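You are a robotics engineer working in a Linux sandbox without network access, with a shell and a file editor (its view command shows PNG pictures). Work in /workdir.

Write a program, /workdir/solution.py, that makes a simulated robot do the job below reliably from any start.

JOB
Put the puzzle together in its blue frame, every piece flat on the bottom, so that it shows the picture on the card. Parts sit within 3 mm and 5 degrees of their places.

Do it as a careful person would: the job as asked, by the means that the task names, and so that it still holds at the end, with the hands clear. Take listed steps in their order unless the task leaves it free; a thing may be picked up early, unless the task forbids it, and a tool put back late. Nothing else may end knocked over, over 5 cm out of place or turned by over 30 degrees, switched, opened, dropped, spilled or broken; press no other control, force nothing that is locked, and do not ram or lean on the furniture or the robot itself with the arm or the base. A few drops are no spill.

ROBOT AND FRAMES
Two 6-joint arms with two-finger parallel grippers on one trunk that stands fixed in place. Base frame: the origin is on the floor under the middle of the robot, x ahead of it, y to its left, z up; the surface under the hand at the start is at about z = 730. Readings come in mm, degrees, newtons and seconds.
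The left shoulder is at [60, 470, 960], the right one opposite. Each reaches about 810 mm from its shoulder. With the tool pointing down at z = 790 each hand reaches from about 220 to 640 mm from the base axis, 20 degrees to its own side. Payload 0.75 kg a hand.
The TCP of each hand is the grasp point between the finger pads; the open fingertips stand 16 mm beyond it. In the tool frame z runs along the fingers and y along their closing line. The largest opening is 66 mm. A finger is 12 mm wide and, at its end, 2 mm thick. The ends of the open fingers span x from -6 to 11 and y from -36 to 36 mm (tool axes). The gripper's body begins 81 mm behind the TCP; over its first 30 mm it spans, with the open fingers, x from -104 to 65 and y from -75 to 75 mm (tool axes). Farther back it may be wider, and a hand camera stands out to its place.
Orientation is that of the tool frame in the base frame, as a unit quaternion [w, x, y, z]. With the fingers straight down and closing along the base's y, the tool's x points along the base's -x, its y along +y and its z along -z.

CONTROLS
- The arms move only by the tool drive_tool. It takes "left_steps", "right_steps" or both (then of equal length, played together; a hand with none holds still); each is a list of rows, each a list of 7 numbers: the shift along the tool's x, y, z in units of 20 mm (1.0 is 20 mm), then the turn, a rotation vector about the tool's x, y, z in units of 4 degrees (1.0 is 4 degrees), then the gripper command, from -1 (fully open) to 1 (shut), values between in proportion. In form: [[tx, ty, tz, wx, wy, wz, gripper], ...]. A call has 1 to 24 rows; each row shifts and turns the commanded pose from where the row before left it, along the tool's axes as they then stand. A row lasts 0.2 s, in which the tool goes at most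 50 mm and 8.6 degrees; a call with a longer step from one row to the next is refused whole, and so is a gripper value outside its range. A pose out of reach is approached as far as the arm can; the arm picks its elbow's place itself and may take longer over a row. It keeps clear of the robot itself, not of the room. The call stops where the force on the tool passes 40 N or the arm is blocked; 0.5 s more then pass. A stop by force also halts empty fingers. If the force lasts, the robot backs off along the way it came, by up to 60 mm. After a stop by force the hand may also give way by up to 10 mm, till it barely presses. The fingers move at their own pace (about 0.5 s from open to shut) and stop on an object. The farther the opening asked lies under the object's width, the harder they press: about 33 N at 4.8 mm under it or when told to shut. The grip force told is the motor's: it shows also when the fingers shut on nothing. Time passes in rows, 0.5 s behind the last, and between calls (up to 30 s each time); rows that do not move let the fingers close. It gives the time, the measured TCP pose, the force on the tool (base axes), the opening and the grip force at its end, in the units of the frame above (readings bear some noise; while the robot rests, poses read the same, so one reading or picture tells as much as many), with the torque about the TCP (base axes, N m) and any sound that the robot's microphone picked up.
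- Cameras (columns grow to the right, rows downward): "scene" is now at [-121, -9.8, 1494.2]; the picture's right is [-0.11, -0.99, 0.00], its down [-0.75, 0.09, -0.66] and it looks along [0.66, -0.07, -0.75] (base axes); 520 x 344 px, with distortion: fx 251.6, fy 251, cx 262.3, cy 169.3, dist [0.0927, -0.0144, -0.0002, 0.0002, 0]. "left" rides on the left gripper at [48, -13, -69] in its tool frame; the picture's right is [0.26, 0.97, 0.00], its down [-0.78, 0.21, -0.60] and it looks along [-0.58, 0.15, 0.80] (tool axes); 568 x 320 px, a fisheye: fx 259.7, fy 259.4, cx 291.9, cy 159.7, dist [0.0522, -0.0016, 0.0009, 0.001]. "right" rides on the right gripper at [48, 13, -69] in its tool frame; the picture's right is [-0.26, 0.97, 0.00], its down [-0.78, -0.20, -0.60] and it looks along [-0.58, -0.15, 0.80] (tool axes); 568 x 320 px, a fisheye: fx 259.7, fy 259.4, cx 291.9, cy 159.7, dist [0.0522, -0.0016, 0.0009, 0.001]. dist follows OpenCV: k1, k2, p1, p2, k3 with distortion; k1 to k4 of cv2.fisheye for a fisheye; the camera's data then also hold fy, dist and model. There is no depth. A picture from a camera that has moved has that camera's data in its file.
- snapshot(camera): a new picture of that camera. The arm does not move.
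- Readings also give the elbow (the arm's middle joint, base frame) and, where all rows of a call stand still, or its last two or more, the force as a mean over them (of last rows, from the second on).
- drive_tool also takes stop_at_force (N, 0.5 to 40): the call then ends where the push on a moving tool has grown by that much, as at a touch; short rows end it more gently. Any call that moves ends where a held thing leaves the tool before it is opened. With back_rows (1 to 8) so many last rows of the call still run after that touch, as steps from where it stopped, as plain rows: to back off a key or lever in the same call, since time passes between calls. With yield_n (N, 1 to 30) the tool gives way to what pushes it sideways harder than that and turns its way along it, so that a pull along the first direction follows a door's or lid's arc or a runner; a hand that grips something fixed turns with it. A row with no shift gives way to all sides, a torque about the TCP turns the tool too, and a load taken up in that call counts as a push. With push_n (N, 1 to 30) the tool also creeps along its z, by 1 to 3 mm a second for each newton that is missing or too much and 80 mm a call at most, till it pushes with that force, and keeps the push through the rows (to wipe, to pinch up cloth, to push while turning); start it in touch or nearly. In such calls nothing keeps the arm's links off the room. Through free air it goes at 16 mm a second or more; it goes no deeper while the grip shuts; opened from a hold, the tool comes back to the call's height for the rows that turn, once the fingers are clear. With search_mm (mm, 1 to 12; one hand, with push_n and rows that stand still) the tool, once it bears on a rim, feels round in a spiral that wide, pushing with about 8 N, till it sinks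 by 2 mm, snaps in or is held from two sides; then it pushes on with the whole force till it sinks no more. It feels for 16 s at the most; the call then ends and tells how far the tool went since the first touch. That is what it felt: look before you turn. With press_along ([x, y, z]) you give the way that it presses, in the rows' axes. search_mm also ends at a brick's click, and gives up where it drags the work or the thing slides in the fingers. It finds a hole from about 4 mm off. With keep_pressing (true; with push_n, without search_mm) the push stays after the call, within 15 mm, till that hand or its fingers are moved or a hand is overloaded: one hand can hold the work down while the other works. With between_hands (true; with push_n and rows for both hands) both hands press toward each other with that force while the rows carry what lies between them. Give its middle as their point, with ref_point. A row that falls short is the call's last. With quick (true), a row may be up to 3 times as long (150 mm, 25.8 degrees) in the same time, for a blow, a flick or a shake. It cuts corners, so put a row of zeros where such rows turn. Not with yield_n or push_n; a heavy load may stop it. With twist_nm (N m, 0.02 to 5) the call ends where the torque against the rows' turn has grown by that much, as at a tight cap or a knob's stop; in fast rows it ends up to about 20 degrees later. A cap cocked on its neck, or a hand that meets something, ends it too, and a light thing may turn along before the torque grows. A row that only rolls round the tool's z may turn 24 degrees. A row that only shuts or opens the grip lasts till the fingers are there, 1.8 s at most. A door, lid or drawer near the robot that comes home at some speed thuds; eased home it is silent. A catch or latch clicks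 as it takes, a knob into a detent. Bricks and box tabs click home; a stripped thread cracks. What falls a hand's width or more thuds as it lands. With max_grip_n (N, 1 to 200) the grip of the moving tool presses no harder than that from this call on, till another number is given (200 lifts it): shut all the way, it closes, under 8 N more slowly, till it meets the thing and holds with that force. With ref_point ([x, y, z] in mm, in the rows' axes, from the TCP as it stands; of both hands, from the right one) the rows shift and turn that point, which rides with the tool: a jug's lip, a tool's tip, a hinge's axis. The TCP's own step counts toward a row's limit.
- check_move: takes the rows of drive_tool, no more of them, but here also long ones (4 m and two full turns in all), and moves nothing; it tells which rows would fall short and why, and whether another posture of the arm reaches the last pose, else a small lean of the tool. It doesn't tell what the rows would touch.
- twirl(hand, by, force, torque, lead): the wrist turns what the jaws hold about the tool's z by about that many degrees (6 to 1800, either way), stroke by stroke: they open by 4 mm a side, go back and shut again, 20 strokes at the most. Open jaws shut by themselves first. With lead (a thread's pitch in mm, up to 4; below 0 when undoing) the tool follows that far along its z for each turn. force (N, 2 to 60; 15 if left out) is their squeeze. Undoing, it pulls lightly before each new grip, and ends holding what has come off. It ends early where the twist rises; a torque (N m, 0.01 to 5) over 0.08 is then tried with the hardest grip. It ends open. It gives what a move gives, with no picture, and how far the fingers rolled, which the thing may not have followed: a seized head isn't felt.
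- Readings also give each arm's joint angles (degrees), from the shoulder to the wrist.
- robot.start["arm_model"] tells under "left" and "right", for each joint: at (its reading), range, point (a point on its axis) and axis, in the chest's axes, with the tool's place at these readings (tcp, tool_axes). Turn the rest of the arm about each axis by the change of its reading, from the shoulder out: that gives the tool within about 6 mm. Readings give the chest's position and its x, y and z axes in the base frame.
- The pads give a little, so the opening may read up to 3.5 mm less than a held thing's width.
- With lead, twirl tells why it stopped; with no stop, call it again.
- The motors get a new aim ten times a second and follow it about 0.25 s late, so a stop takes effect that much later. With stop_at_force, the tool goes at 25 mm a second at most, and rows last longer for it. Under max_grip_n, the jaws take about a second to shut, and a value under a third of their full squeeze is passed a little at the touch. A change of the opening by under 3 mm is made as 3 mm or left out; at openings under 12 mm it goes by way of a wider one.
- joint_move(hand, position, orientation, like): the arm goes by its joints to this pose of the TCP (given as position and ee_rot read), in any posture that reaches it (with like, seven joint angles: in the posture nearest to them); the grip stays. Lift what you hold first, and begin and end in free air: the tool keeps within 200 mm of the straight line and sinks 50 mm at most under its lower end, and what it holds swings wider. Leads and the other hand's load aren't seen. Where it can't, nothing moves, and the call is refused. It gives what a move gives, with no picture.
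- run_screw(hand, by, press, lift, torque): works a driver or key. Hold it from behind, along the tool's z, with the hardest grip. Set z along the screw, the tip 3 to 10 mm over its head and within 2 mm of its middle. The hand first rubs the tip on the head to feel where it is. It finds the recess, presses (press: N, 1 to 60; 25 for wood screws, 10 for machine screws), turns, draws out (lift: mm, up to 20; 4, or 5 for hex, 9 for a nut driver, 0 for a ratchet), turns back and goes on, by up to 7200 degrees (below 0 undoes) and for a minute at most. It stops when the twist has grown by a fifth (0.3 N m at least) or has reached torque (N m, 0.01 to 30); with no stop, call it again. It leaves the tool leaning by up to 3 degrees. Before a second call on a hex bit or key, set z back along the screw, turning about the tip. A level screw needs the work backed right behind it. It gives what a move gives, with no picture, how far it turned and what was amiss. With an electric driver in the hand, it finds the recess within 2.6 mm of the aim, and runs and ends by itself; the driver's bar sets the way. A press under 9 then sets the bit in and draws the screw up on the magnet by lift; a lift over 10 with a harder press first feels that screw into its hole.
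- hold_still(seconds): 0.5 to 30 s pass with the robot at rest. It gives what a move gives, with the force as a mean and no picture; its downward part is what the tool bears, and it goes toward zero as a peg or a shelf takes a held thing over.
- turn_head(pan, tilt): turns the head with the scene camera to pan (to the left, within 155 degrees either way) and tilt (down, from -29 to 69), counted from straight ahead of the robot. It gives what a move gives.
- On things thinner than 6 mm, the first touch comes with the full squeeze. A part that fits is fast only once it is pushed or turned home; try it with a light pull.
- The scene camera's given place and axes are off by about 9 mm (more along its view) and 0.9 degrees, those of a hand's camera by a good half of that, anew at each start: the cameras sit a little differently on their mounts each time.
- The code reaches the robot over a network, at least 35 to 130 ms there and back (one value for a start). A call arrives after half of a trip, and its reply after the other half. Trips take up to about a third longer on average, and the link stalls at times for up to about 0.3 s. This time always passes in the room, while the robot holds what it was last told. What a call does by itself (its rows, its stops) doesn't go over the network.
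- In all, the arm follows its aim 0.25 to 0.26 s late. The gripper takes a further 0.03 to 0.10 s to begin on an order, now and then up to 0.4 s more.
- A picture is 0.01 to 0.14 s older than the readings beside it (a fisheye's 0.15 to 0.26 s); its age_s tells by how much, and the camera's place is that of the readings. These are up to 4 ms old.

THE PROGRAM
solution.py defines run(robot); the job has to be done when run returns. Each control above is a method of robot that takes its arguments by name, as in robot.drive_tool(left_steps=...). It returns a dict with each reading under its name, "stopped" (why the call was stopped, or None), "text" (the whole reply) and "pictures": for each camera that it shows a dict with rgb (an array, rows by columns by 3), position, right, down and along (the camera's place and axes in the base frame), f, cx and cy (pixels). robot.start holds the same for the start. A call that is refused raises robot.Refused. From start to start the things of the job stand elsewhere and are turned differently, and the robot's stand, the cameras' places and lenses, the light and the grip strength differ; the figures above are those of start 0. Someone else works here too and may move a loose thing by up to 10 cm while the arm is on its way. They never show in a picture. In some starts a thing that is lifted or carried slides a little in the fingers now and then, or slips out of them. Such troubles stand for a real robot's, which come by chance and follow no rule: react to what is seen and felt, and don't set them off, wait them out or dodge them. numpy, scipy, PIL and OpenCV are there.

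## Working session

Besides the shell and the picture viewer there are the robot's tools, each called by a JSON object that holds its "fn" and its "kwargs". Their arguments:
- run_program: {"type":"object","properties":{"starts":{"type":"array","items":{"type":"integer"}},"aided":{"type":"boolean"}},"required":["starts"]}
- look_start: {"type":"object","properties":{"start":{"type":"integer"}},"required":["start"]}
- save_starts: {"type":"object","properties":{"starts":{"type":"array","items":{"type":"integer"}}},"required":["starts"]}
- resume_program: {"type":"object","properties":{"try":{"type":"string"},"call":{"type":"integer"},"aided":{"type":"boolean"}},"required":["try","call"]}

Start 0 reads:
time_s: 0.0
left_position: [322.1, 144.3, 1000.7]
left_ee_rot: [-0.006, 0.002, 1.0, 0.006]
left_ft_force: [0.8, 0.1, 0.1]
left_torque: [0.0, 0.05, -0.01]
left_gripper_width: 65.9
left_finger_force: 0.0
left_joint angles: [51.1, 12.7, 0.0, 84.8, 0.1, 83.5, 50.9]
left_elbow: [138.1, 374.2, 1240.0]
right_position: [327.3, -130.0, 1005.1]
right_ee_rot: [-0.005, -0.002, 1.0, -0.007]
right_ft_force: [-0.4, 0.3, 0.3]
right_torque: [0.02, 0.01, 0.02]
right_gripper_width: 65.9
right_finger_force: 0.1
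right_joint angles: [51.8, 15.5, 0.0, 79.9, 0.0, 85.7, 51.5]
right_elbow: [144.9, -361.9, 1233.1]
chest position: [0.1, -0.0, 960.1]
chest axes: [[1.0, -0.0004, 0.0], [0.0004, 1.0, 0.0], [0.0, 0.0, 1.0]]
head pan, tilt: [-6.5, 48.8]
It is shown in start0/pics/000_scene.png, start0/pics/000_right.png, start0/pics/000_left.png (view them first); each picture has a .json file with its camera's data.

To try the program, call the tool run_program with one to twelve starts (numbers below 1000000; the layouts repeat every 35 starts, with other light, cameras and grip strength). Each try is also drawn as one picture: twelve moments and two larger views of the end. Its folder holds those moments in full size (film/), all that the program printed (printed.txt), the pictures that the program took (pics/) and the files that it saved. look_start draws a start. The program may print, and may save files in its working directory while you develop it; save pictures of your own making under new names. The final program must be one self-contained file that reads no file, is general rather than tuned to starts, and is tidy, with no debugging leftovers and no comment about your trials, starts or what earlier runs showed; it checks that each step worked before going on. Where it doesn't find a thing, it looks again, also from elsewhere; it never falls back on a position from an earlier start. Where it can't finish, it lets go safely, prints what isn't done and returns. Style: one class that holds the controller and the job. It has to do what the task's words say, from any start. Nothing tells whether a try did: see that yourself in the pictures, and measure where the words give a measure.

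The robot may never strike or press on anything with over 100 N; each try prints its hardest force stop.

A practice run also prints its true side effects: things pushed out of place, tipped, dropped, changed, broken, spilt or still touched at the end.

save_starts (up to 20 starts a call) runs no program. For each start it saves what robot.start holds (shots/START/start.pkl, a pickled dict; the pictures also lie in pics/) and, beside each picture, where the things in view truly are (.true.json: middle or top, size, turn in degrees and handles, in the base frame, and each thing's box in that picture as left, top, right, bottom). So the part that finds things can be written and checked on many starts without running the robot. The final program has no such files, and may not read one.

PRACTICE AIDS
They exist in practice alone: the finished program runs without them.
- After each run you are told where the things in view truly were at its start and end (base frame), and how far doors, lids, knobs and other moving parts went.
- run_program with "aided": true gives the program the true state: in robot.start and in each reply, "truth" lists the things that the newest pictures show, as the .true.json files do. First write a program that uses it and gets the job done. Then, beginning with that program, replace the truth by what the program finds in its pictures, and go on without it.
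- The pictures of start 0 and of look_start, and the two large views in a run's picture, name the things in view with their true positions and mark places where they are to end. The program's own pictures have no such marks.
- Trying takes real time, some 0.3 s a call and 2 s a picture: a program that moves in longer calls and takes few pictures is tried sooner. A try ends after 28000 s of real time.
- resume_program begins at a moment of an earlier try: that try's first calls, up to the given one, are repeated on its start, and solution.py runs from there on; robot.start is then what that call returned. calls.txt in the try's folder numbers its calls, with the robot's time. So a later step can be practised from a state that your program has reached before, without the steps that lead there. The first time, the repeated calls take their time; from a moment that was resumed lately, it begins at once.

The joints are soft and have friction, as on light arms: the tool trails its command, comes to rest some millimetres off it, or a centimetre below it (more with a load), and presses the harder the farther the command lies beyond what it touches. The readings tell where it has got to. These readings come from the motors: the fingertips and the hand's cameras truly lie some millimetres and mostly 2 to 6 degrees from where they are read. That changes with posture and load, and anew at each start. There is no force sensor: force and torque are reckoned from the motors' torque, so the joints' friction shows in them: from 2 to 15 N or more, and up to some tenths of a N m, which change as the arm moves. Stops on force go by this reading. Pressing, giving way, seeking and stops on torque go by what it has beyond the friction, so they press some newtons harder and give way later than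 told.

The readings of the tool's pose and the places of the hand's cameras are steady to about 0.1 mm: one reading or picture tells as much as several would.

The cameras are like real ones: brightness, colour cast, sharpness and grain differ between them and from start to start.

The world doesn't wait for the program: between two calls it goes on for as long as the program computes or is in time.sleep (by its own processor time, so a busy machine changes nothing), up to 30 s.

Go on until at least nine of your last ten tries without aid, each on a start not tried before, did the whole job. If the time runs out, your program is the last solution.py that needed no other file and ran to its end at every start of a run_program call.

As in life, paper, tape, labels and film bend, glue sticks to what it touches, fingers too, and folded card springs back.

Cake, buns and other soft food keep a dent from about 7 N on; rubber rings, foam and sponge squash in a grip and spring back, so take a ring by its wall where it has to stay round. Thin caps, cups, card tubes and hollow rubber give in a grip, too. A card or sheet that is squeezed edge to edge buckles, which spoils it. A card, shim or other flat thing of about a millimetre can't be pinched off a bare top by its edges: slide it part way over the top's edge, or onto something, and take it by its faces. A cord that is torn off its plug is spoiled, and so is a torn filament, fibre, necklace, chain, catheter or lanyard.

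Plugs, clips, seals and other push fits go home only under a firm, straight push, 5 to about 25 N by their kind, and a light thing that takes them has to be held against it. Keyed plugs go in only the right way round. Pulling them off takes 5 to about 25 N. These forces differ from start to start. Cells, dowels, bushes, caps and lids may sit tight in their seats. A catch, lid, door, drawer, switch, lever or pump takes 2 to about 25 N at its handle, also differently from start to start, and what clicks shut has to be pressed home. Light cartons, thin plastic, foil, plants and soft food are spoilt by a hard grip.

```bash
cd /workdir; ls -laR . | head -50; cat start0/pics/*.json; nproc; free -g; python3 -c "import cv2, scipy, numpy; print(cv2.__version__, scipy.__version__, numpy.__version__)"; pip list 2>/dev/null
```

```text
.:
total 16
drwxr-xr-x  4 agent agent 4096 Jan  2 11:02 .
drwxr-xr-x 22 root  root  4096 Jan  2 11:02 ..
drwxr-xr-x  2 agent agent 4096 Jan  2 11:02 pics
drwxr-xr-x  3 agent agent 4096 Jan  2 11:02 start0

./pics:
total 8
drwxr-xr-x 2 agent agent 4096 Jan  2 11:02 .
drwxr-xr-x 4 agent agent 4096 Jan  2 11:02 ..

./start0:
total 12
drwxr-xr-x 3 agent agent 4096 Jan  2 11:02 .
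drwxr-xr-x 4 agent agent 4096 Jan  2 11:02 ..
drwxr-xr-x 2 agent agent 4096 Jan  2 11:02 pics

./start0/pics:
total 732
drwxr-xr-x 2 agent agent   4096 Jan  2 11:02 .
drwxr-xr-x 3 agent agent   4096 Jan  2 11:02 ..
-rw-r--r-- 1 agent agent    271 Jan  1  1970 000_left.json
-rw-r--r-- 1 agent agent 254076 Jan  1  1970 000_left.png
-rw-r--r-- 1 agent agent    273 Jan  1  1970 000_right.json
-rw-r--r-- 1 agent agent 240559 Jan  1  1970 000_right.png
-rw-r--r-- 1 agent agent    274 Jan  1  1970 000_scene.json
-rw-r--r-- 1 agent agent 225522 Jan  1  1970 000_scene.png
{"position": [275.7, 131.8, 1070.9], "right": [-0.2522, 0.9676, 0.0145], "down": [0.7833, 0.1954, 0.5901], "along": [0.5681, 0.1603, -0.8071], "f": 259.7, "cx": 291.9, "cy": 159.7, "fy": 259.4, "dist": [0.0522, -0.0016, 0.0009, 0.001], "model": "fisheye", "age_s": 0.167}{"position": [279.6, -117.0, 1074.4], "right": [0.2516, 0.9677, -0.0166], "down": [0.7831, -0.1935, 0.591], "along": [0.5687, -0.1617, -0.8065], "f": 259.7, "cx": 291.9, "cy": 159.7, "fy": 259.4, "dist": [0.0522, -0.0016, 0.0009, 0.001], "model": "fisheye", "age_s": 0.151}{"position": [-121.0, -9.8, 1494.2], "right": [-0.1138, -0.9935, 0.0], "down": [-0.747, 0.0856, -0.6593], "along": [0.6551, -0.075, -0.7518], "f": 251.6, "cx": 262.3, "cy": 169.3, "fy": 251.0, "dist": [0.0927, -0.0144, -0.0002, 0.0002, 0], "model": "radial", "age_s": 0.032}2
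               total        used        free      shared  buff/cache   available
Mem:               3           0           3           0           0           3
Swap:              0           0           0
4.12.0 1.16.1 2.3.5
```

View /workdir/start0/pics/000_scene.png

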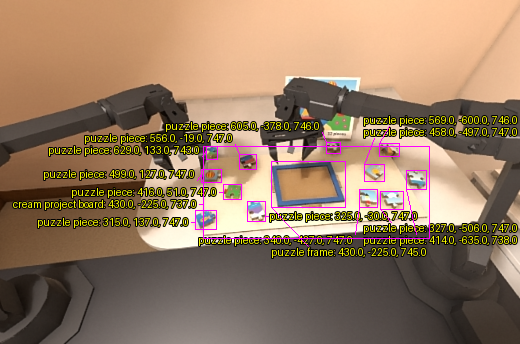

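View /workdir/start0/pics/000_right.png

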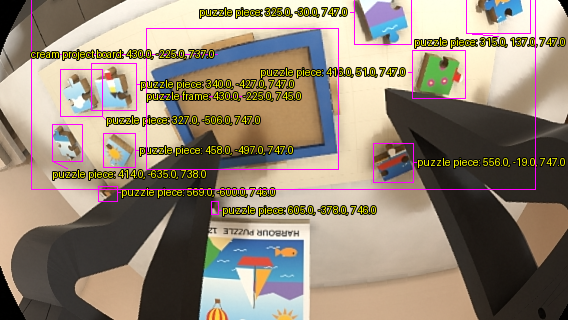

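View /workdir/start0/pics/000_left.png

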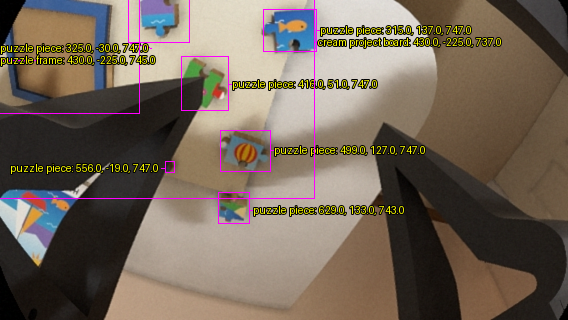

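{"fn": "save_starts", "kwargs": {"starts": [0,1,2,3,4,5,6,7,8,9,10,11,12,13,14,15,16,17,18,19]}}

```text
shots/0: start.pkl, pics/000_scene.true.json, pics/000_right.true.json, pics/000_left.true.json
shots/1: start.pkl, pics/000_scene.true.json, pics/000_right.true.json, pics/000_left.true.json
shots/2: start.pkl, pics/000_scene.true.json, pics/000_right.true.json, pics/000_left.true.json
shots/3: start.pkl, pics/000_scene.true.json, pics/000_right.true.json, pics/000_left.true.json
shots/4: start.pkl, pics/000_scene.true.json, pics/000_right.true.json, pics/000_left.true.json
shots/5: start.pkl, pics/000_scene.true.json, pics/000_right.true.json, pics/000_left.true.json
shots/6: start.pkl, pics/000_scene.true.json, pics/000_right.true.json, pics/000_left.true.json
shots/7: start.pkl, pics/000_scene.true.json, pics/000_right.true.json, pics/000_left.true.json
shots/8: start.pkl, pics/000_scene.true.json, pics/000_right.true.json, pics/000_left.true.json
shots/9: start.pkl, pics/000_scene.true.json, pics/000_right.true.json, pics/000_left.true.json
shots/10: start.pkl, pics/000_scene.true.json, pics/000_right.true.json, pics/000_left.true.json
shots/11: start.pkl, pics/000_scene.true.json, pics/000_right.true.json, pics/000_left.true.json
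shots/12: start.pkl, pics/000_scene.true.json, pics/000_right.true.json, pics/000_left.true.json
shots/13: start.pkl, pics/000_scene.true.json, pics/000_right.true.json, pics/000_left.true.json
shots/14: start.pkl, pics/000_scene.true.json, pics/000_right.true.json, pics/000_left.true.json
shots/15: start.pkl, pics/000_scene.true.json, pics/000_right.true.json, pics/000_left.true.json
shots/16: start.pkl, pics/000_scene.true.json, pics/000_right.true.json, pics/000_left.true.json
shots/17: start.pkl, pics/000_scene.true.json, pics/000_right.true.json, pics/000_left.true.json
shots/18: start.pkl, pics/000_scene.true.json, pics/000_right.true.json, pics/000_left.true.json
shots/19: start.pkl, pics/000_scene.true.json, pics/000_right.true.json, pics/000_left.true.json
```

{"fn": "look_start", "kwargs": {"start": 1}}

```text
time_s: 0.0
left_position: [427.7, 256.7, 982.8]
left_ee_rot: [-0.006, 0.002, 1.0, 0.004]
left_ft_force: [-0.1, -0.7, 0.2]
left_torque: [0.03, -0.02, -0.04]
left_gripper_width: 66.0
left_finger_force: 0.3
left_joint angles: [30.1, 14.5, 0.0, 85.7, 0.0, 80.7, 30.0]
left_elbow: [174.9, 403.1, 1236.0]
right_position: [280.9, -61.4, 948.1]
right_ee_rot: [-0.003, -0.002, 1.0, -0.007]
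right_ft_force: [-0.6, -0.5, 0.4]
right_torque: [-0.03, 0.04, 0.0]
right_gripper_width: 66.0
right_finger_force: 0.0
right_joint angles: [61.6, 23.6, 0.0, 78.6, -0.1, 78.7, 61.4]
right_elbow: [143.0, -316.0, 1211.0]
chest position: [-0.1, 0.1, 960.0]
chest axes: [[1.0, -0.0004, 0.0], [0.0004, 1.0, 0.0], [0.0, 0.0, 1.0]]
head pan, tilt: [-15.7, 63.8]
pictures: runs/002_start1/pics/000_scene.png, runs/002_start1/pics/000_right.png, runs/002_start1/pics/000_left.png
```

```bash
cd /workdir; ls -R shots/0 runs; cat shots/0/pics/000_scene.true.json; echo; python3 -c "
import pickle
s=pickle.load(open('shots/0/start.pkl','rb'))
for k,v in s.items():
    if k=='pictures':
        for c,p in v.items(): print(c,{a:(b if a!='rgb' else b.shape) for a,b in p.items()})
    else: print(k,':',v)
"
```

```text
runs:
002_start1

runs/002_start1:
pics

runs/002_start1/pics:
000_left.json
000_left.png
000_right.json
000_right.png
000_scene.json
000_scene.png

shots/0:
pics
start.pkl

shots/0/pics:
000_left.json
000_left.png
000_left.true.json
000_right.json
000_right.png
000_right.true.json
000_scene.json
000_scene.png
000_scene.true.json
{"time_s": 0.0, "things": [{"name": "puzzle piece", "centre": [315.0, 137.0, 747.0], "size": [60.0, 47.0, 16.0], "yaw": -67.0, "tilt": 0, "foot_top_z": [739.0, 755.0], "box": [195, 210, 216, 229]}, {"name": "puzzle piece", "centre": [325.0, -30.0, 747.0], "size": [46.0, 79.0, 16.0], "yaw": 104.0, "tilt": 0, "foot_top_z": [739.0, 755.0], "box": [247, 201, 265, 221]}, {"name": "puzzle piece", "centre": [458.0, -497.0, 747.0], "size": [60.0, 48.0, 16.0], "yaw": -57.0, "tilt": 0, "foot_top_z": [739.0, 755.0], "box": [364, 164, 384, 181]}, {"name": "puzzle piece", "centre": [556.0, -19.0, 747.0], "size": [53.0, 61.0, 16.0], "yaw": 111.0, "tilt": 0, "foot_top_z":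 [739.0, 755.0], "box": [239, 154, 256, 169]}, {"name": "puzzle piece", "centre": [569.0, -600.0, 746.0], "size": [80.0, 52.0, 16.0], "yaw": -85.0, "tilt": 13, "foot_top_z": [729.0, 763.0], "box": [379, 143, 399, 156]}, {"name": "puzzle piece", "centre": [327.0, -506.0, 747.0], "size": [53.0, 62.0, 16.0], "yaw": -90.0, "tilt": 0, "foot_top_z": [739.0, 755.0], "box": [380, 191, 403, 209]}, {"name": "puzzle piece", "centre": [629.0, 133.0, 743.0], "size": [74.0, 47.0, 16.0], "yaw": -177.0, "tilt": 9, "foot_top_z": [728.0, 758.0], "box": [206, 146, 217, 159]}, {"name": "puzzle piece", "centre": [414.0, -635.0, 738.0], "size": [47.0, 79.0, 16.0], "yaw": -105.0, "tilt": 0, "foot_top_z": [730.0, 746.0], "box": [406, 170, 426, 189]}, {"name": "puzzle piece", "centre": [499.0, 127.0, 747.0], "size": [74.0, 48.0, 16.0], "yaw": 86.0, "tilt": 0, "foot_top_z": [739.0, 755.0], "box": [201, 169, 221, 182]}, {"name": "puzzle piece", "centre": [416.0, 51.0, 747.0], "size": [50.0, 61.0, 16.0], "yaw": -14.0, "tilt": 0, "foot_top_z": [739.0, 755.0], "box": [223, 184, 241, 199]}, {"name": "puzzle piece", "centre": [605.0, -378.0, 746.0], "size": [64.0, 52.0, 16.0], "yaw": -10.0, "tilt": 14, "foot_top_z": [730.0, 762.0], "box": [326, 142, 340, 153]}, {"name": "puzzle piece", "centre": [340.0, -427.0, 747.0], "size": [50.0, 62.0, 16.0], "yaw": -103.0, "tilt": 0, "foot_top_z": [739.0, 755.0], "box": [359, 189, 377, 207]}, {"name": "puzzle frame", "centre": [430.0, -225.0, 745.0], "size": [236.0, 186.0, 13.0], "yaw": -90.0, "tilt": 0, "foot_top_z": [739.0, 752.0], "box": [271, 161, 345, 207]}, {"name": "cream project board", "centre": [430.0, -225.0, 737.0], "size": [740.0, 340.0, 15.0], "yaw": -90.0, "tilt": 0, "foot_top_z": [730.0, 745.0], "box": [203, 146, 429, 238]}]}
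stopped : None
text : time_s: 0.0
left_position: [322.1, 144.3, 1000.7]
left_ee_rot: [-0.006, 0.002, 1.0, 0.006]
left_ft_force: [0.8, 0.1, 0.1]
left_torque: [0.0, 0.05, -0.01]
left_gripper_width: 65.9
left_finger_force: 0.0
left_joint angles: [51.1, 12.7, 0.0, 84.8, 0.1, 83.5, 50.9]
left_elbow: [138.1, 374.2, 1240.0]
right_position: [327.3, -130.0, 1005.1]
right_ee_rot: [-0.005, -0.002, 1.0, -0.007]
right_ft_force: [-0.4, 0.3, 0.3]
right_torque: [0.02, 0.01, 0.02]
right_gripper_width: 65.9
right_finger_force: 0.1
right_joint angles: [51.8, 15.5, 0.0, 79.9, 0.0, 85.7, 51.5]
right_elbow: [144.9, -361.9, 1233.1]
chest position: [0.1, -0.0, 960.1]
chest axes: [[1.0, -0.0004, 0.0], [0.0004, 1.0, 0.0], [0.0, 0.0, 1.0]]
head pan, tilt: [-6.5, 48.8]
time_s : 0.0
left_position : [322.1, 144.3, 1000.7]
left_ee_rot : [-0.006, 0.002, 1.0, 0.006]
left_ft_force : [0.8, 0.1, 0.1]
left_torque : [0.0, 0.05, -0.01]
left_gripper_width : 65.9
left_finger_force : 0.0
left_joint angles : [51.1, 12.7, 0.0, 84.8, 0.1, 83.5, 50.9]
left_elbow : [138.1, 374.2, 1240.0]
right_position : [327.3, -130.0, 1005.1]
right_ee_rot : [-0.005, -0.002, 1.0, -0.007]
right_ft_force : [-0.4, 0.3, 0.3]
right_torque : [0.02, 0.01, 0.02]
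right_gripper_width : 65.9
right_finger_force : 0.1
right_joint angles : [51.8, 15.5, 0.0, 79.9, 0.0, 85.7, 51.5]
right_elbow : [144.9, -361.9, 1233.1]
chest position : [0.1, -0.0, 960.1]
chest axes : [[1.0, -0.0004, 0.0], [0.0004, 1.0, 0.0], [0.0, 0.0, 1.0]]
head pan, tilt : [-6.5, 48.8]
scene {'position': array([-121. ,   -9.8, 1494.2]), 'right': array([-0.1138, -0.9935,  0.    ]), 'down': array([-0.747 ,  0.0856, -0.6593]), 'along': array([ 0.6551, -0.075 , -0.7518]), 'f': 251.6, 'cx': 262.3, 'cy': 169.3, 'fy': 251.0, 'dist': array([ 0.0927, -0.0144, -0.0002,  0.0002,  0.    ]), 'model': 'radial', 'age_s': 0.032, 'rgb': (344, 520, 3)}
right {'position': array([ 279.6, -117. , 1074.4]), 'right': array([ 0.2516,  0.9677, -0.0166]), 'down': array([ 0.7831, -0.1935,  0.591 ]), 'along': array([ 0.5687, -0.1617, -0.8065]), 'f': 259.7, 'cx': 291.9, 'cy': 159.7, 'fy': 259.4, 'dist': array([ 0.0522, -0.0016,  0.0009,  0.001 ]), 'model': 'fisheye', 'age_s': 0.151, 'rgb': (320, 568, 3)}
left {'position': array([ 275.7,  131.8, 1070.9]), 'right': array([-0.2522,  0.9676,  0.0145]), 'down': array([0.7833, 0.1954, 0.5901]), 'along': array([ 0.5681,  0.1603, -0.8071]), 'f': 259.7, 'cx': 291.9, 'cy': 159.7, 'fy': 259.4, 'dist': array([ 0.0522, -0.0016,  0.0009,  0.001 ]), 'model': 'fisheye', 'age_s': 0.167, 'rgb': (320, 568, 3)}
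arm_model : {'left': {'at': [51.12, 12.66, 0.0, 84.83, 0.12, 83.49, 50.86], 'range': [[-175.0, 175.0], [-104.0, 70.0], [0.0, 0.0], [2.0, 178.0], [-175.0, 175.0], [-105.0, 126.0], [-175.0, 175.0]], 'point': [[60.0, 470.0, -48.0], [60.0, 470.0, 0.0], [60.0, 470.0, 0.0], [137.7, 373.6, 279.7], [262.2, 219.2, 253.6], [324.4, 142.1, 240.5], [323.1, 143.3, 135.8]], 'axis': [[0.0, 0.0, -1.0], [0.7784, 0.6277, 0.0], [0.0, 0.0, 0.0], [0.7784, 0.6277, 0.0], [-0.6224, 0.7718, 0.1304], [0.7783, 0.6279, -0.0021], [0.0124, -0.0121, 0.9999]], 'slides': [False, False, False, False, False, False, False], 'tcp': [322.0, 144.5, 40.8], 'tool_axes': [[-0.9999, 0.0034, 0.0117], [0.0035, 0.9999, 0.012], [-0.0116, 0.0121, -0.9999]]}, 'right': {'at': [51.82, 15.53, 0.0, 79.88, 0.03, 85.65, 51.5], 'range': [[-175.0, 175.0], [-104.0, 70.0], [0.0, 0.0], [2.0, 178.0], [-175.0, 175.0], [-105.0, 126.0], [-175.0, 175.0]], 'point': [[60.0, -470.0, -48.1], [60.0, -470.0, 0.0], [60.0, -470.0, 0.0], [145.1, -361.8, 273.1], [268.2, -205.3, 254.2], [329.8, -127.0, 244.8], [328.5, -128.5, 140.1]], 'axis': [[0.0, 0.0, 1.0], [-0.786, 0.6182, 0.0], [0.0, 0.0, 0.0], [-0.786, 0.6182, 0.0], [0.6154, 0.7825, -0.0943], [-0.786, 0.6182, 0.0005], [-0.0119, -0.0143, -0.9998]], 'slides': [False, False, False, False, False, False, False], 'tcp': [327.5, -129.8, 45.1], 'tool_axes': [[-0.9999, -0.0047, 0.0111], [-0.0048, 0.9999, -0.0142], [-0.0111, -0.0143, -0.9998]]}}
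```

{"fn": "save_starts", "kwargs": {"starts": [20,21,22,23,24,25,26,27,28,29,30,31,32,33,34]}}

```text
shots/20: start.pkl, pics/000_scene.true.json, pics/000_right.true.json, pics/000_left.true.json
shots/21: start.pkl, pics/000_scene.true.json, pics/000_right.true.json, pics/000_left.true.json
shots/22: start.pkl, pics/000_scene.true.json, pics/000_right.true.json, pics/000_left.true.json
shots/23: start.pkl, pics/000_scene.true.json, pics/000_right.true.json, pics/000_left.true.json
shots/24: start.pkl, pics/000_scene.true.json, pics/000_right.true.json, pics/000_left.true.json
shots/25: start.pkl, pics/000_scene.true.json, pics/000_right.true.json, pics/000_left.true.json
shots/26: start.pkl, pics/000_scene.true.json, pics/000_right.true.json, pics/000_left.true.json
shots/27: start.pkl, pics/000_scene.true.json, pics/000_right.true.json, pics/000_left.true.json
shots/28: start.pkl, pics/000_scene.true.json, pics/000_right.true.json, pics/000_left.true.json
shots/29: start.pkl, pics/000_scene.true.json, pics/000_right.true.json, pics/000_left.true.json
shots/30: start.pkl, pics/000_scene.true.json, pics/000_right.true.json, pics/000_left.true.json
shots/31: start.pkl, pics/000_scene.true.json, pics/000_right.true.json, pics/000_left.true.json
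shots/32: start.pkl, pics/000_scene.true.json, pics/000_right.true.json, pics/000_left.true.json
shots/33: start.pkl, pics/000_scene.true.json, pics/000_right.true.json, pics/000_left.true.json
shots/34: start.pkl, pics/000_scene.true.json, pics/000_right.true.json, pics/000_left.true.json
```

View /workdir/runs/002_start1/pics/000_scene.png

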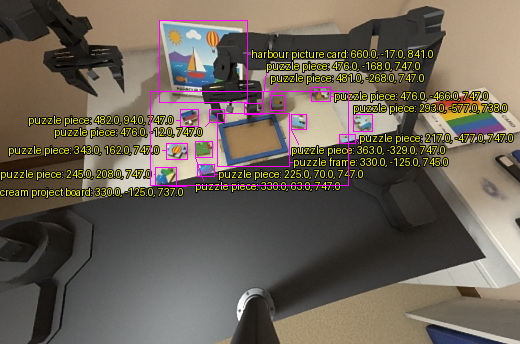

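```bash
mkdir -p /workdir/dev/out; cd /workdir/dev; cat > sheet.py <<'E'
import pickle, cv2, numpy as np, json
for k in range(0,35,12):
    ims=[]
    for s in range(k,min(k+12,35)):
        st=pickle.load(open(f'../shots/{s}/start.pkl','rb'))
        im=st['pictures']['scene']['rgb'][:,:,::-1].copy()
        im=cv2.resize(im,(520,344))
        cv2.putText(im,str(s),(5,20),0,0.7,(0,0,255),2)
        ims.append(im)
    while len(ims)<12: ims.append(np.zeros_like(ims[0]))
    cv2.imwrite(f'out/sheet{k}.png',np.vstack([np.hstack(ims[i:i+3]) for i in range(0,12,3)]))
for s in range(35):
    th={}
    for c in ['scene','left','right']:
        for t in json.load(open(f'../shots/{s}/pics/000_{c}.true.json'))['things']:
            th[(t['name'],tuple(t['centre']))]=t
    st=pickle.load(open(f'../shots/{s}/start.pkl','rb'))
    P=[t for t in th.values() if t['name']=='puzzle piece']
    print(s,len(P),'tilted',[t['tilt'] for t in P if t['tilt']>0], 'z',sorted(set(t['foot_top_z'][0] for t in P if t['tilt']==0)),st['pictures']['scene']['rgb'].shape,st['pictures']['left']['rgb'].shape, st['pictures']['scene']['position'])
    for t in th.values():
        if t['name']!='puzzle piece': print('     ',t['name'],t['centre'],t['size'],t['yaw'],t['tilt'],t['foot_top_z'])
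E
python3 sheet.py
```

```text
0 12 tilted [13, 9, 14] z [730.0, 739.0] (344, 520, 3) (320, 568, 3) [-121.    -9.8 1494.2]
      puzzle frame [430.0, -225.0, 745.0] [236.0, 186.0, 13.0] -90.0 0 [739.0, 752.0]
      cream project board [430.0, -225.0, 737.0] [740.0, 340.0, 15.0] -90.0 0 [730.0, 745.0]
1 12 tilted [] z [730.0, 739.0] (344, 520, 3) (320, 568, 3) [-141.7  -18.2 1473.8]
      puzzle frame [330.0, -125.0, 745.0] [236.0, 186.0, 13.0] -90.0 0 [739.0, 752.0]
      cream project board [330.0, -125.0, 737.0] [740.0, 340.0, 15.0] -90.0 0 [730.0, 745.0]
      harbour picture card [660.0, -17.0, 841.0] [300.0, 160.0, 221.0] -110.0 0 [730.0, 951.0]
2 12 tilted [10] z [730.0, 739.0] (344, 520, 3) (320, 568, 3) [-138.    -5.1 1475. ]
      puzzle frame [380.0, -175.0, 745.0] [236.0, 186.0, 13.0] -90.0 0 [739.0, 752.0]
      cream project board [380.0, -175.0, 737.0] [740.0, 340.0, 15.0] -90.0 0 [730.0, 745.0]
3 12 tilted [] z [730.0, 739.0] (344, 520, 3) (320, 568, 3) [-137.4  -31.7 1481.9]
      puzzle frame [430.0, -225.0, 745.0] [236.0, 186.0, 13.0] -90.0 0 [739.0, 752.0]
      cream project board [430.0, -225.0, 737.0] [740.0, 340.0, 15.0] -90.0 0 [730.0, 745.0]
4 12 tilted [13, 10] z [730.0, 739.0] (344, 520, 3) (320, 568, 3) [-144.4  -24.3 1473.3]
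      puzzle frame [330.0, -275.0, 745.0] [236.0, 186.0, 13.0] -90.0 0 [739.0, 752.0]
      cream project board [330.0, -275.0, 737.0] [740.0, 340.0, 15.0] -90.0 0 [730.0, 745.0]
      harbour picture card [660.0, -257.0, 841.0] [300.0, 160.0, 221.0] -99.0 0 [730.0, 951.0]
5 12 tilted [10, 11] z [730.0, 739.0] (344, 520, 3) (320, 568, 3) [-120.1  -23.3 1499.4]
      puzzle frame [480.0, -125.0, 745.0] [236.0, 186.0, 13.0] -90.0 0 [739.0, 752.0]
      cream project board [480.0, -125.0, 737.0] [740.0, 340.0, 15.0] -90.0 0 [730.0, 745.0]
6 12 tilted [] z [730.0, 739.0] (344, 520, 3) (320, 568, 3) [-145.8  -32.9 1475.2]
      puzzle frame [380.0, -175.0, 745.0] [236.0, 186.0, 13.0] -90.0 0 [739.0, 752.0]
      cream project board [380.0, -175.0, 737.0] [740.0, 340.0, 15.0] -90.0 0 [730.0, 745.0]
7 12 tilted [10, 11] z [730.0, 739.0] (344, 520, 3) (320, 568, 3) [-141.1  -28.7 1477.4]
      puzzle frame [430.0, -175.0, 745.0] [236.0, 186.0, 13.0] -90.0 0 [739.0, 752.0]
      cream project board [430.0, -175.0, 737.0] [740.0, 340.0, 15.0] -90.0 0 [730.0, 745.0]
8 12 tilted [13, 9, 8] z [739.0] (344, 520, 3) (320, 568, 3) [-126.3   -8.2 1487.1]
      puzzle frame [380.0, -175.0, 745.0] [236.0, 186.0, 13.0] -90.0 0 [739.0, 752.0]
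      cream project board [380.0, -175.0, 737.0] [740.0, 340.0, 15.0] -90.0 0 [730.0, 745.0]
9 12 tilted [8] z [730.0, 739.0] (344, 520, 3) (320, 568, 3) [-140.7  -28.  1477.5]
      puzzle frame [430.0, -225.0, 745.0] [236.0, 186.0, 13.0] -90.0 0 [739.0, 752.0]
      cream project board [430.0, -225.0, 737.0] [740.0, 340.0, 15.0] -90.0 0 [730.0, 745.0]
10 12 tilted [15, 12, 10] z [730.0, 739.0] (344, 520, 3) (320, 568, 3) [-138.6  -32.5 1481.1]
      puzzle frame [380.0, -275.0, 745.0] [236.0, 186.0, 13.0] -90.0 0 [739.0, 752.0]
      cream project board [380.0, -275.0, 737.0] [740.0, 340.0, 15.0] -90.0 0 [730.0, 745.0]
11 12 tilted [8] z [730.0, 739.0] (344, 520, 3) (320, 568, 3) [-142.9   -9.7 1471.4]
      puzzle frame [380.0, -175.0, 745.0] [236.0, 186.0, 13.0] -90.0 0 [739.0, 752.0]
      cream project board [380.0, -175.0, 737.0] [740.0, 340.0, 15.0] -90.0 0 [730.0, 745.0]
      harbour picture card [673.0, -289.0, 841.0] [300.0, 160.0, 221.0] -84.0 0 [730.0, 951.0]
12 12 tilted [9, 9] z [730.0, 739.0] (344, 520, 3) (320, 568, 3) [-127.8    5.2 1485. ]
      puzzle frame [430.0, -75.0, 745.0] [236.0, 186.0, 13.0] -90.0 0 [739.0, 752.0]
      cream project board [430.0, -75.0, 737.0] [740.0, 340.0, 15.0] -90.0 0 [730.0, 745.0]
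13 12 tilted [11, 11, 10] z [730.0, 739.0] (344, 520, 3) (320, 568, 3) [-121.8   -9.4 1493. ]
      puzzle frame [380.0, -75.0, 745.0] [236.0, 186.0, 13.0] -90.0 0 [739.0, 752.0]
      cream project board [380.0, -75.0, 737.0] [740.0, 340.0, 15.0] -90.0 0 [730.0, 745.0]
14 12 tilted [13, 12] z [730.0, 739.0] (344, 520, 3) (320, 568, 3) [-123.3  -21.  1493.9]
      box of coloured card [245.0, -930.0, 769.0] [215.0, 300.0, 24.0] -180.0 0 [757.0, 781.0]
15 12 tilted [10] z [730.0, 739.0] (344, 520, 3) (320, 568, 3) [-127.7  -18.1 1487.4]
      puzzle frame [430.0, -225.0, 745.0] [236.0, 186.0, 13.0] -90.0 0 [739.0, 752.0]
      cream project board [430.0, -225.0, 737.0] [740.0, 340.0, 15.0] -90.0 0 [730.0, 745.0]
16 12 tilted [] z [739.0] (344, 520, 3) (320, 568, 3) [-130.2   -7.2 1482.5]
      puzzle frame [430.0, -125.0, 745.0] [236.0, 186.0, 13.0] -90.0 0 [739.0, 752.0]
      cream project board [430.0, -125.0, 737.0] [740.0, 340.0, 15.0] -90.0 0 [730.0, 745.0]
17 12 tilted [12, 8, 9] z [730.0, 739.0] (344, 520, 3) (320, 568, 3) [-140.2   -8.2 1473.5]
      puzzle frame [330.0, -75.0, 745.0] [236.0, 186.0, 13.0] -90.0 0 [739.0, 752.0]
      cream project board [330.0, -75.0, 737.0] [740.0, 340.0, 15.0] -90.0 0 [730.0, 745.0]
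      harbour picture card [631.0, -29.0, 841.0] [300.0, 160.0, 221.0] -89.0 0 [730.0, 951.0]
18 12 tilted [9, 15, 20, 13] z [739.0] (344, 520, 3) (320, 568, 3) [-131.9    3.3 1480.6]
      puzzle frame [380.0, -125.0, 745.0] [236.0, 186.0, 13.0] -90.0 0 [739.0, 752.0]
      cream project board [380.0, -125.0, 737.0] [740.0, 340.0, 15.0] -90.0 0 [730.0, 745.0]
      harbour picture card [695.0, -179.0, 841.0] [300.0, 160.0, 221.0] -87.0 0 [730.0, 951.0]
19 12 tilted [20, 14, 19, 15] z [730.0, 739.0] (344, 520, 3) (320, 568, 3) [-121.6    3.3 1492.6]
      puzzle frame [380.0, -75.0, 745.0] [236.0, 186.0, 13.0] -90.0 0 [739.0, 752.0]
      cream project board [380.0, -75.0, 737.0] [740.0, 340.0, 15.0] -90.0 0 [730.0, 745.0]
20 12 tilted [15, 10, 14, 12] z [739.0] (344, 520, 3) (320, 568, 3) [-123.3  -32.9 1499.3]
      puzzle frame [380.0, -125.0, 745.0] [236.0, 186.0, 13.0] -90.0 0 [739.0, 752.0]
      cream project board [380.0, -125.0, 737.0] [740.0, 340.0, 15.0] -90.0 0 [730.0, 745.0]
21 12 tilted [14, 8] z [730.0, 739.0] (344, 520, 3) (320, 568, 3) [-120.4  -17.3 1496.7]
      puzzle frame [430.0, -175.0, 745.0] [236.0, 186.0, 13.0] -90.0 0 [739.0, 752.0]
      cream project board [430.0, -175.0, 737.0] [740.0, 340.0, 15.0] -90.0 0 [730.0, 745.0]
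22 12 tilted [9, 19] z [730.0, 739.0] (344, 520, 3) (320, 568, 3) [-137.1  -36.2 1484.4]
      puzzle frame [330.0, -225.0, 745.0] [236.0, 186.0, 13.0] -90.0 0 [739.0, 752.0]
      cream project board [330.0, -225.0, 737.0] [740.0, 340.0, 15.0] -90.0 0 [730.0, 745.0]
      harbour picture card [676.0, -255.0, 841.0] [300.0, 160.0, 221.0] -87.0 0 [730.0, 951.0]
23 12 tilted [14, 10, 10] z [730.0, 739.0] (344, 520, 3) (320, 568, 3) [-1.1780e+02  4.0000e-01  1.4981e+03]
      puzzle frame [380.0, -125.0, 745.0] [236.0, 186.0, 13.0] -90.0 0 [739.0, 752.0]
      cream project board [380.0, -125.0, 737.0] [740.0, 340.0, 15.0] -90.0 0 [730.0, 745.0]
24 12 tilted [] z [730.0, 739.0] (344, 520, 3) (320, 568, 3) [-129.5  -36.6 1493.1]
      puzzle frame [380.0, -225.0, 745.0] [236.0, 186.0, 13.0] -90.0 0 [739.0, 752.0]
      cream project board [380.0, -225.0, 737.0] [740.0, 340.0, 15.0] -90.0 0 [730.0, 745.0]
      harbour picture card [726.0, -257.0, 841.0] [300.0, 160.0, 221.0] -66.0 0 [730.0, 951.0]
25 12 tilted [16, 9, 17] z [739.0] (344, 520, 3) (320, 568, 3) [-121.7   -6.2 1492.8]
      puzzle frame [380.0, -225.0, 745.0] [236.0, 186.0, 13.0] -90.0 0 [739.0, 752.0]
      cream project board [380.0, -225.0, 737.0] [740.0, 340.0, 15.0] -90.0 0 [730.0, 745.0]
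      harbour picture card [709.0, -225.0, 841.0] [300.0, 160.0, 221.0] -77.0 0 [730.0, 951.0]
26 12 tilted [13] z [730.0, 739.0] (344, 520, 3) (320, 568, 3) [-127.4  -13.1 1486.7]
      puzzle frame [380.0, -275.0, 745.0] [236.0, 186.0, 13.0] -90.0 0 [739.0, 752.0]
      cream project board [380.0, -275.0, 737.0] [740.0, 340.0, 15.0] -90.0 0 [730.0, 745.0]
      harbour picture card [705.0, -258.0, 841.0] [300.0, 160.0, 221.0] -84.0 0 [730.0, 951.0]
27 12 tilted [9, 9, 15] z [739.0] (344, 520, 3) (320, 568, 3) [-1.2440e+02  6.0000e-01  1.4889e+03]
      puzzle frame [480.0, -75.0, 745.0] [236.0, 186.0, 13.0] -90.0 0 [739.0, 752.0]
      cream project board [480.0, -75.0, 737.0] [740.0, 340.0, 15.0] -90.0 0 [730.0, 745.0]
28 12 tilted [12] z [739.0] (344, 520, 3) (320, 568, 3) [-121.   -20.4 1496.9]
      puzzle frame [380.0, -175.0, 745.0] [236.0, 186.0, 13.0] -90.0 0 [739.0, 752.0]
      cream project board [380.0, -175.0, 737.0] [740.0, 340.0, 15.0] -90.0 0 [730.0, 745.0]
      harbour picture card [682.0, -245.0, 841.0] [300.0, 160.0, 221.0] -90.0 0 [730.0, 951.0]
29 12 tilted [8, 9, 10] z [730.0, 739.0] (344, 520, 3) (320, 568, 3) [-135.5    5.4 1477.1]
      puzzle frame [430.0, -75.0, 745.0] [236.0, 186.0, 13.0] -90.0 0 [739.0, 752.0]
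      cream project board [430.0, -75.0, 737.0] [740.0, 340.0, 15.0] -90.0 0 [730.0, 745.0]
30 12 tilted [8, 10] z [739.0] (344, 520, 3) (320, 568, 3) [-123.3  -20.8 1493.7]
      puzzle frame [330.0, -125.0, 745.0] [236.0, 186.0, 13.0] -90.0 0 [739.0, 752.0]
      cream project board [330.0, -125.0, 737.0] [740.0, 340.0, 15.0] -90.0 0 [730.0, 745.0]
      harbour picture card [667.0, -203.0, 841.0] [300.0, 160.0, 221.0] -67.0 0 [730.0, 951.0]
31 12 tilted [14] z [739.0] (344, 520, 3) (320, 568, 3) [-125.3  -23.1 1491.9]
      puzzle frame [430.0, -175.0, 745.0] [236.0, 186.0, 13.0] -90.0 0 [739.0, 752.0]
      cream project board [430.0, -175.0, 737.0] [740.0, 340.0, 15.0] -90.0 0 [730.0, 745.0]
32 12 tilted [13, 10, 10] z [739.0] (344, 520, 3) (320, 568, 3) [-138.1  -21.6 1477.8]
      puzzle frame [430.0, -125.0, 745.0] [236.0, 186.0, 13.0] -90.0 0 [739.0, 752.0]
      cream project board [430.0, -125.0, 737.0] [740.0, 340.0, 15.0] -90.0 0 [730.0, 745.0]
33 12 tilted [12] z [730.0, 739.0] (344, 520, 3) (320, 568, 3) [-140.   -18.4 1475.3]
      box of coloured card [245.0, -930.0, 769.0] [215.0, 300.0, 24.0] 180.0 0 [757.0, 781.0]
34 12 tilted [13] z [730.0, 739.0] (344, 520, 3) (320, 568, 3) [-139.1  -36.7 1482.8]
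      puzzle frame [430.0, -225.0, 745.0] [236.0, 186.0, 13.0] -90.0 0 [739.0, 752.0]
      cream project board [430.0, -225.0, 737.0] [740.0, 340.0, 15.0] -90.0 0 [730.0, 745.0]
```

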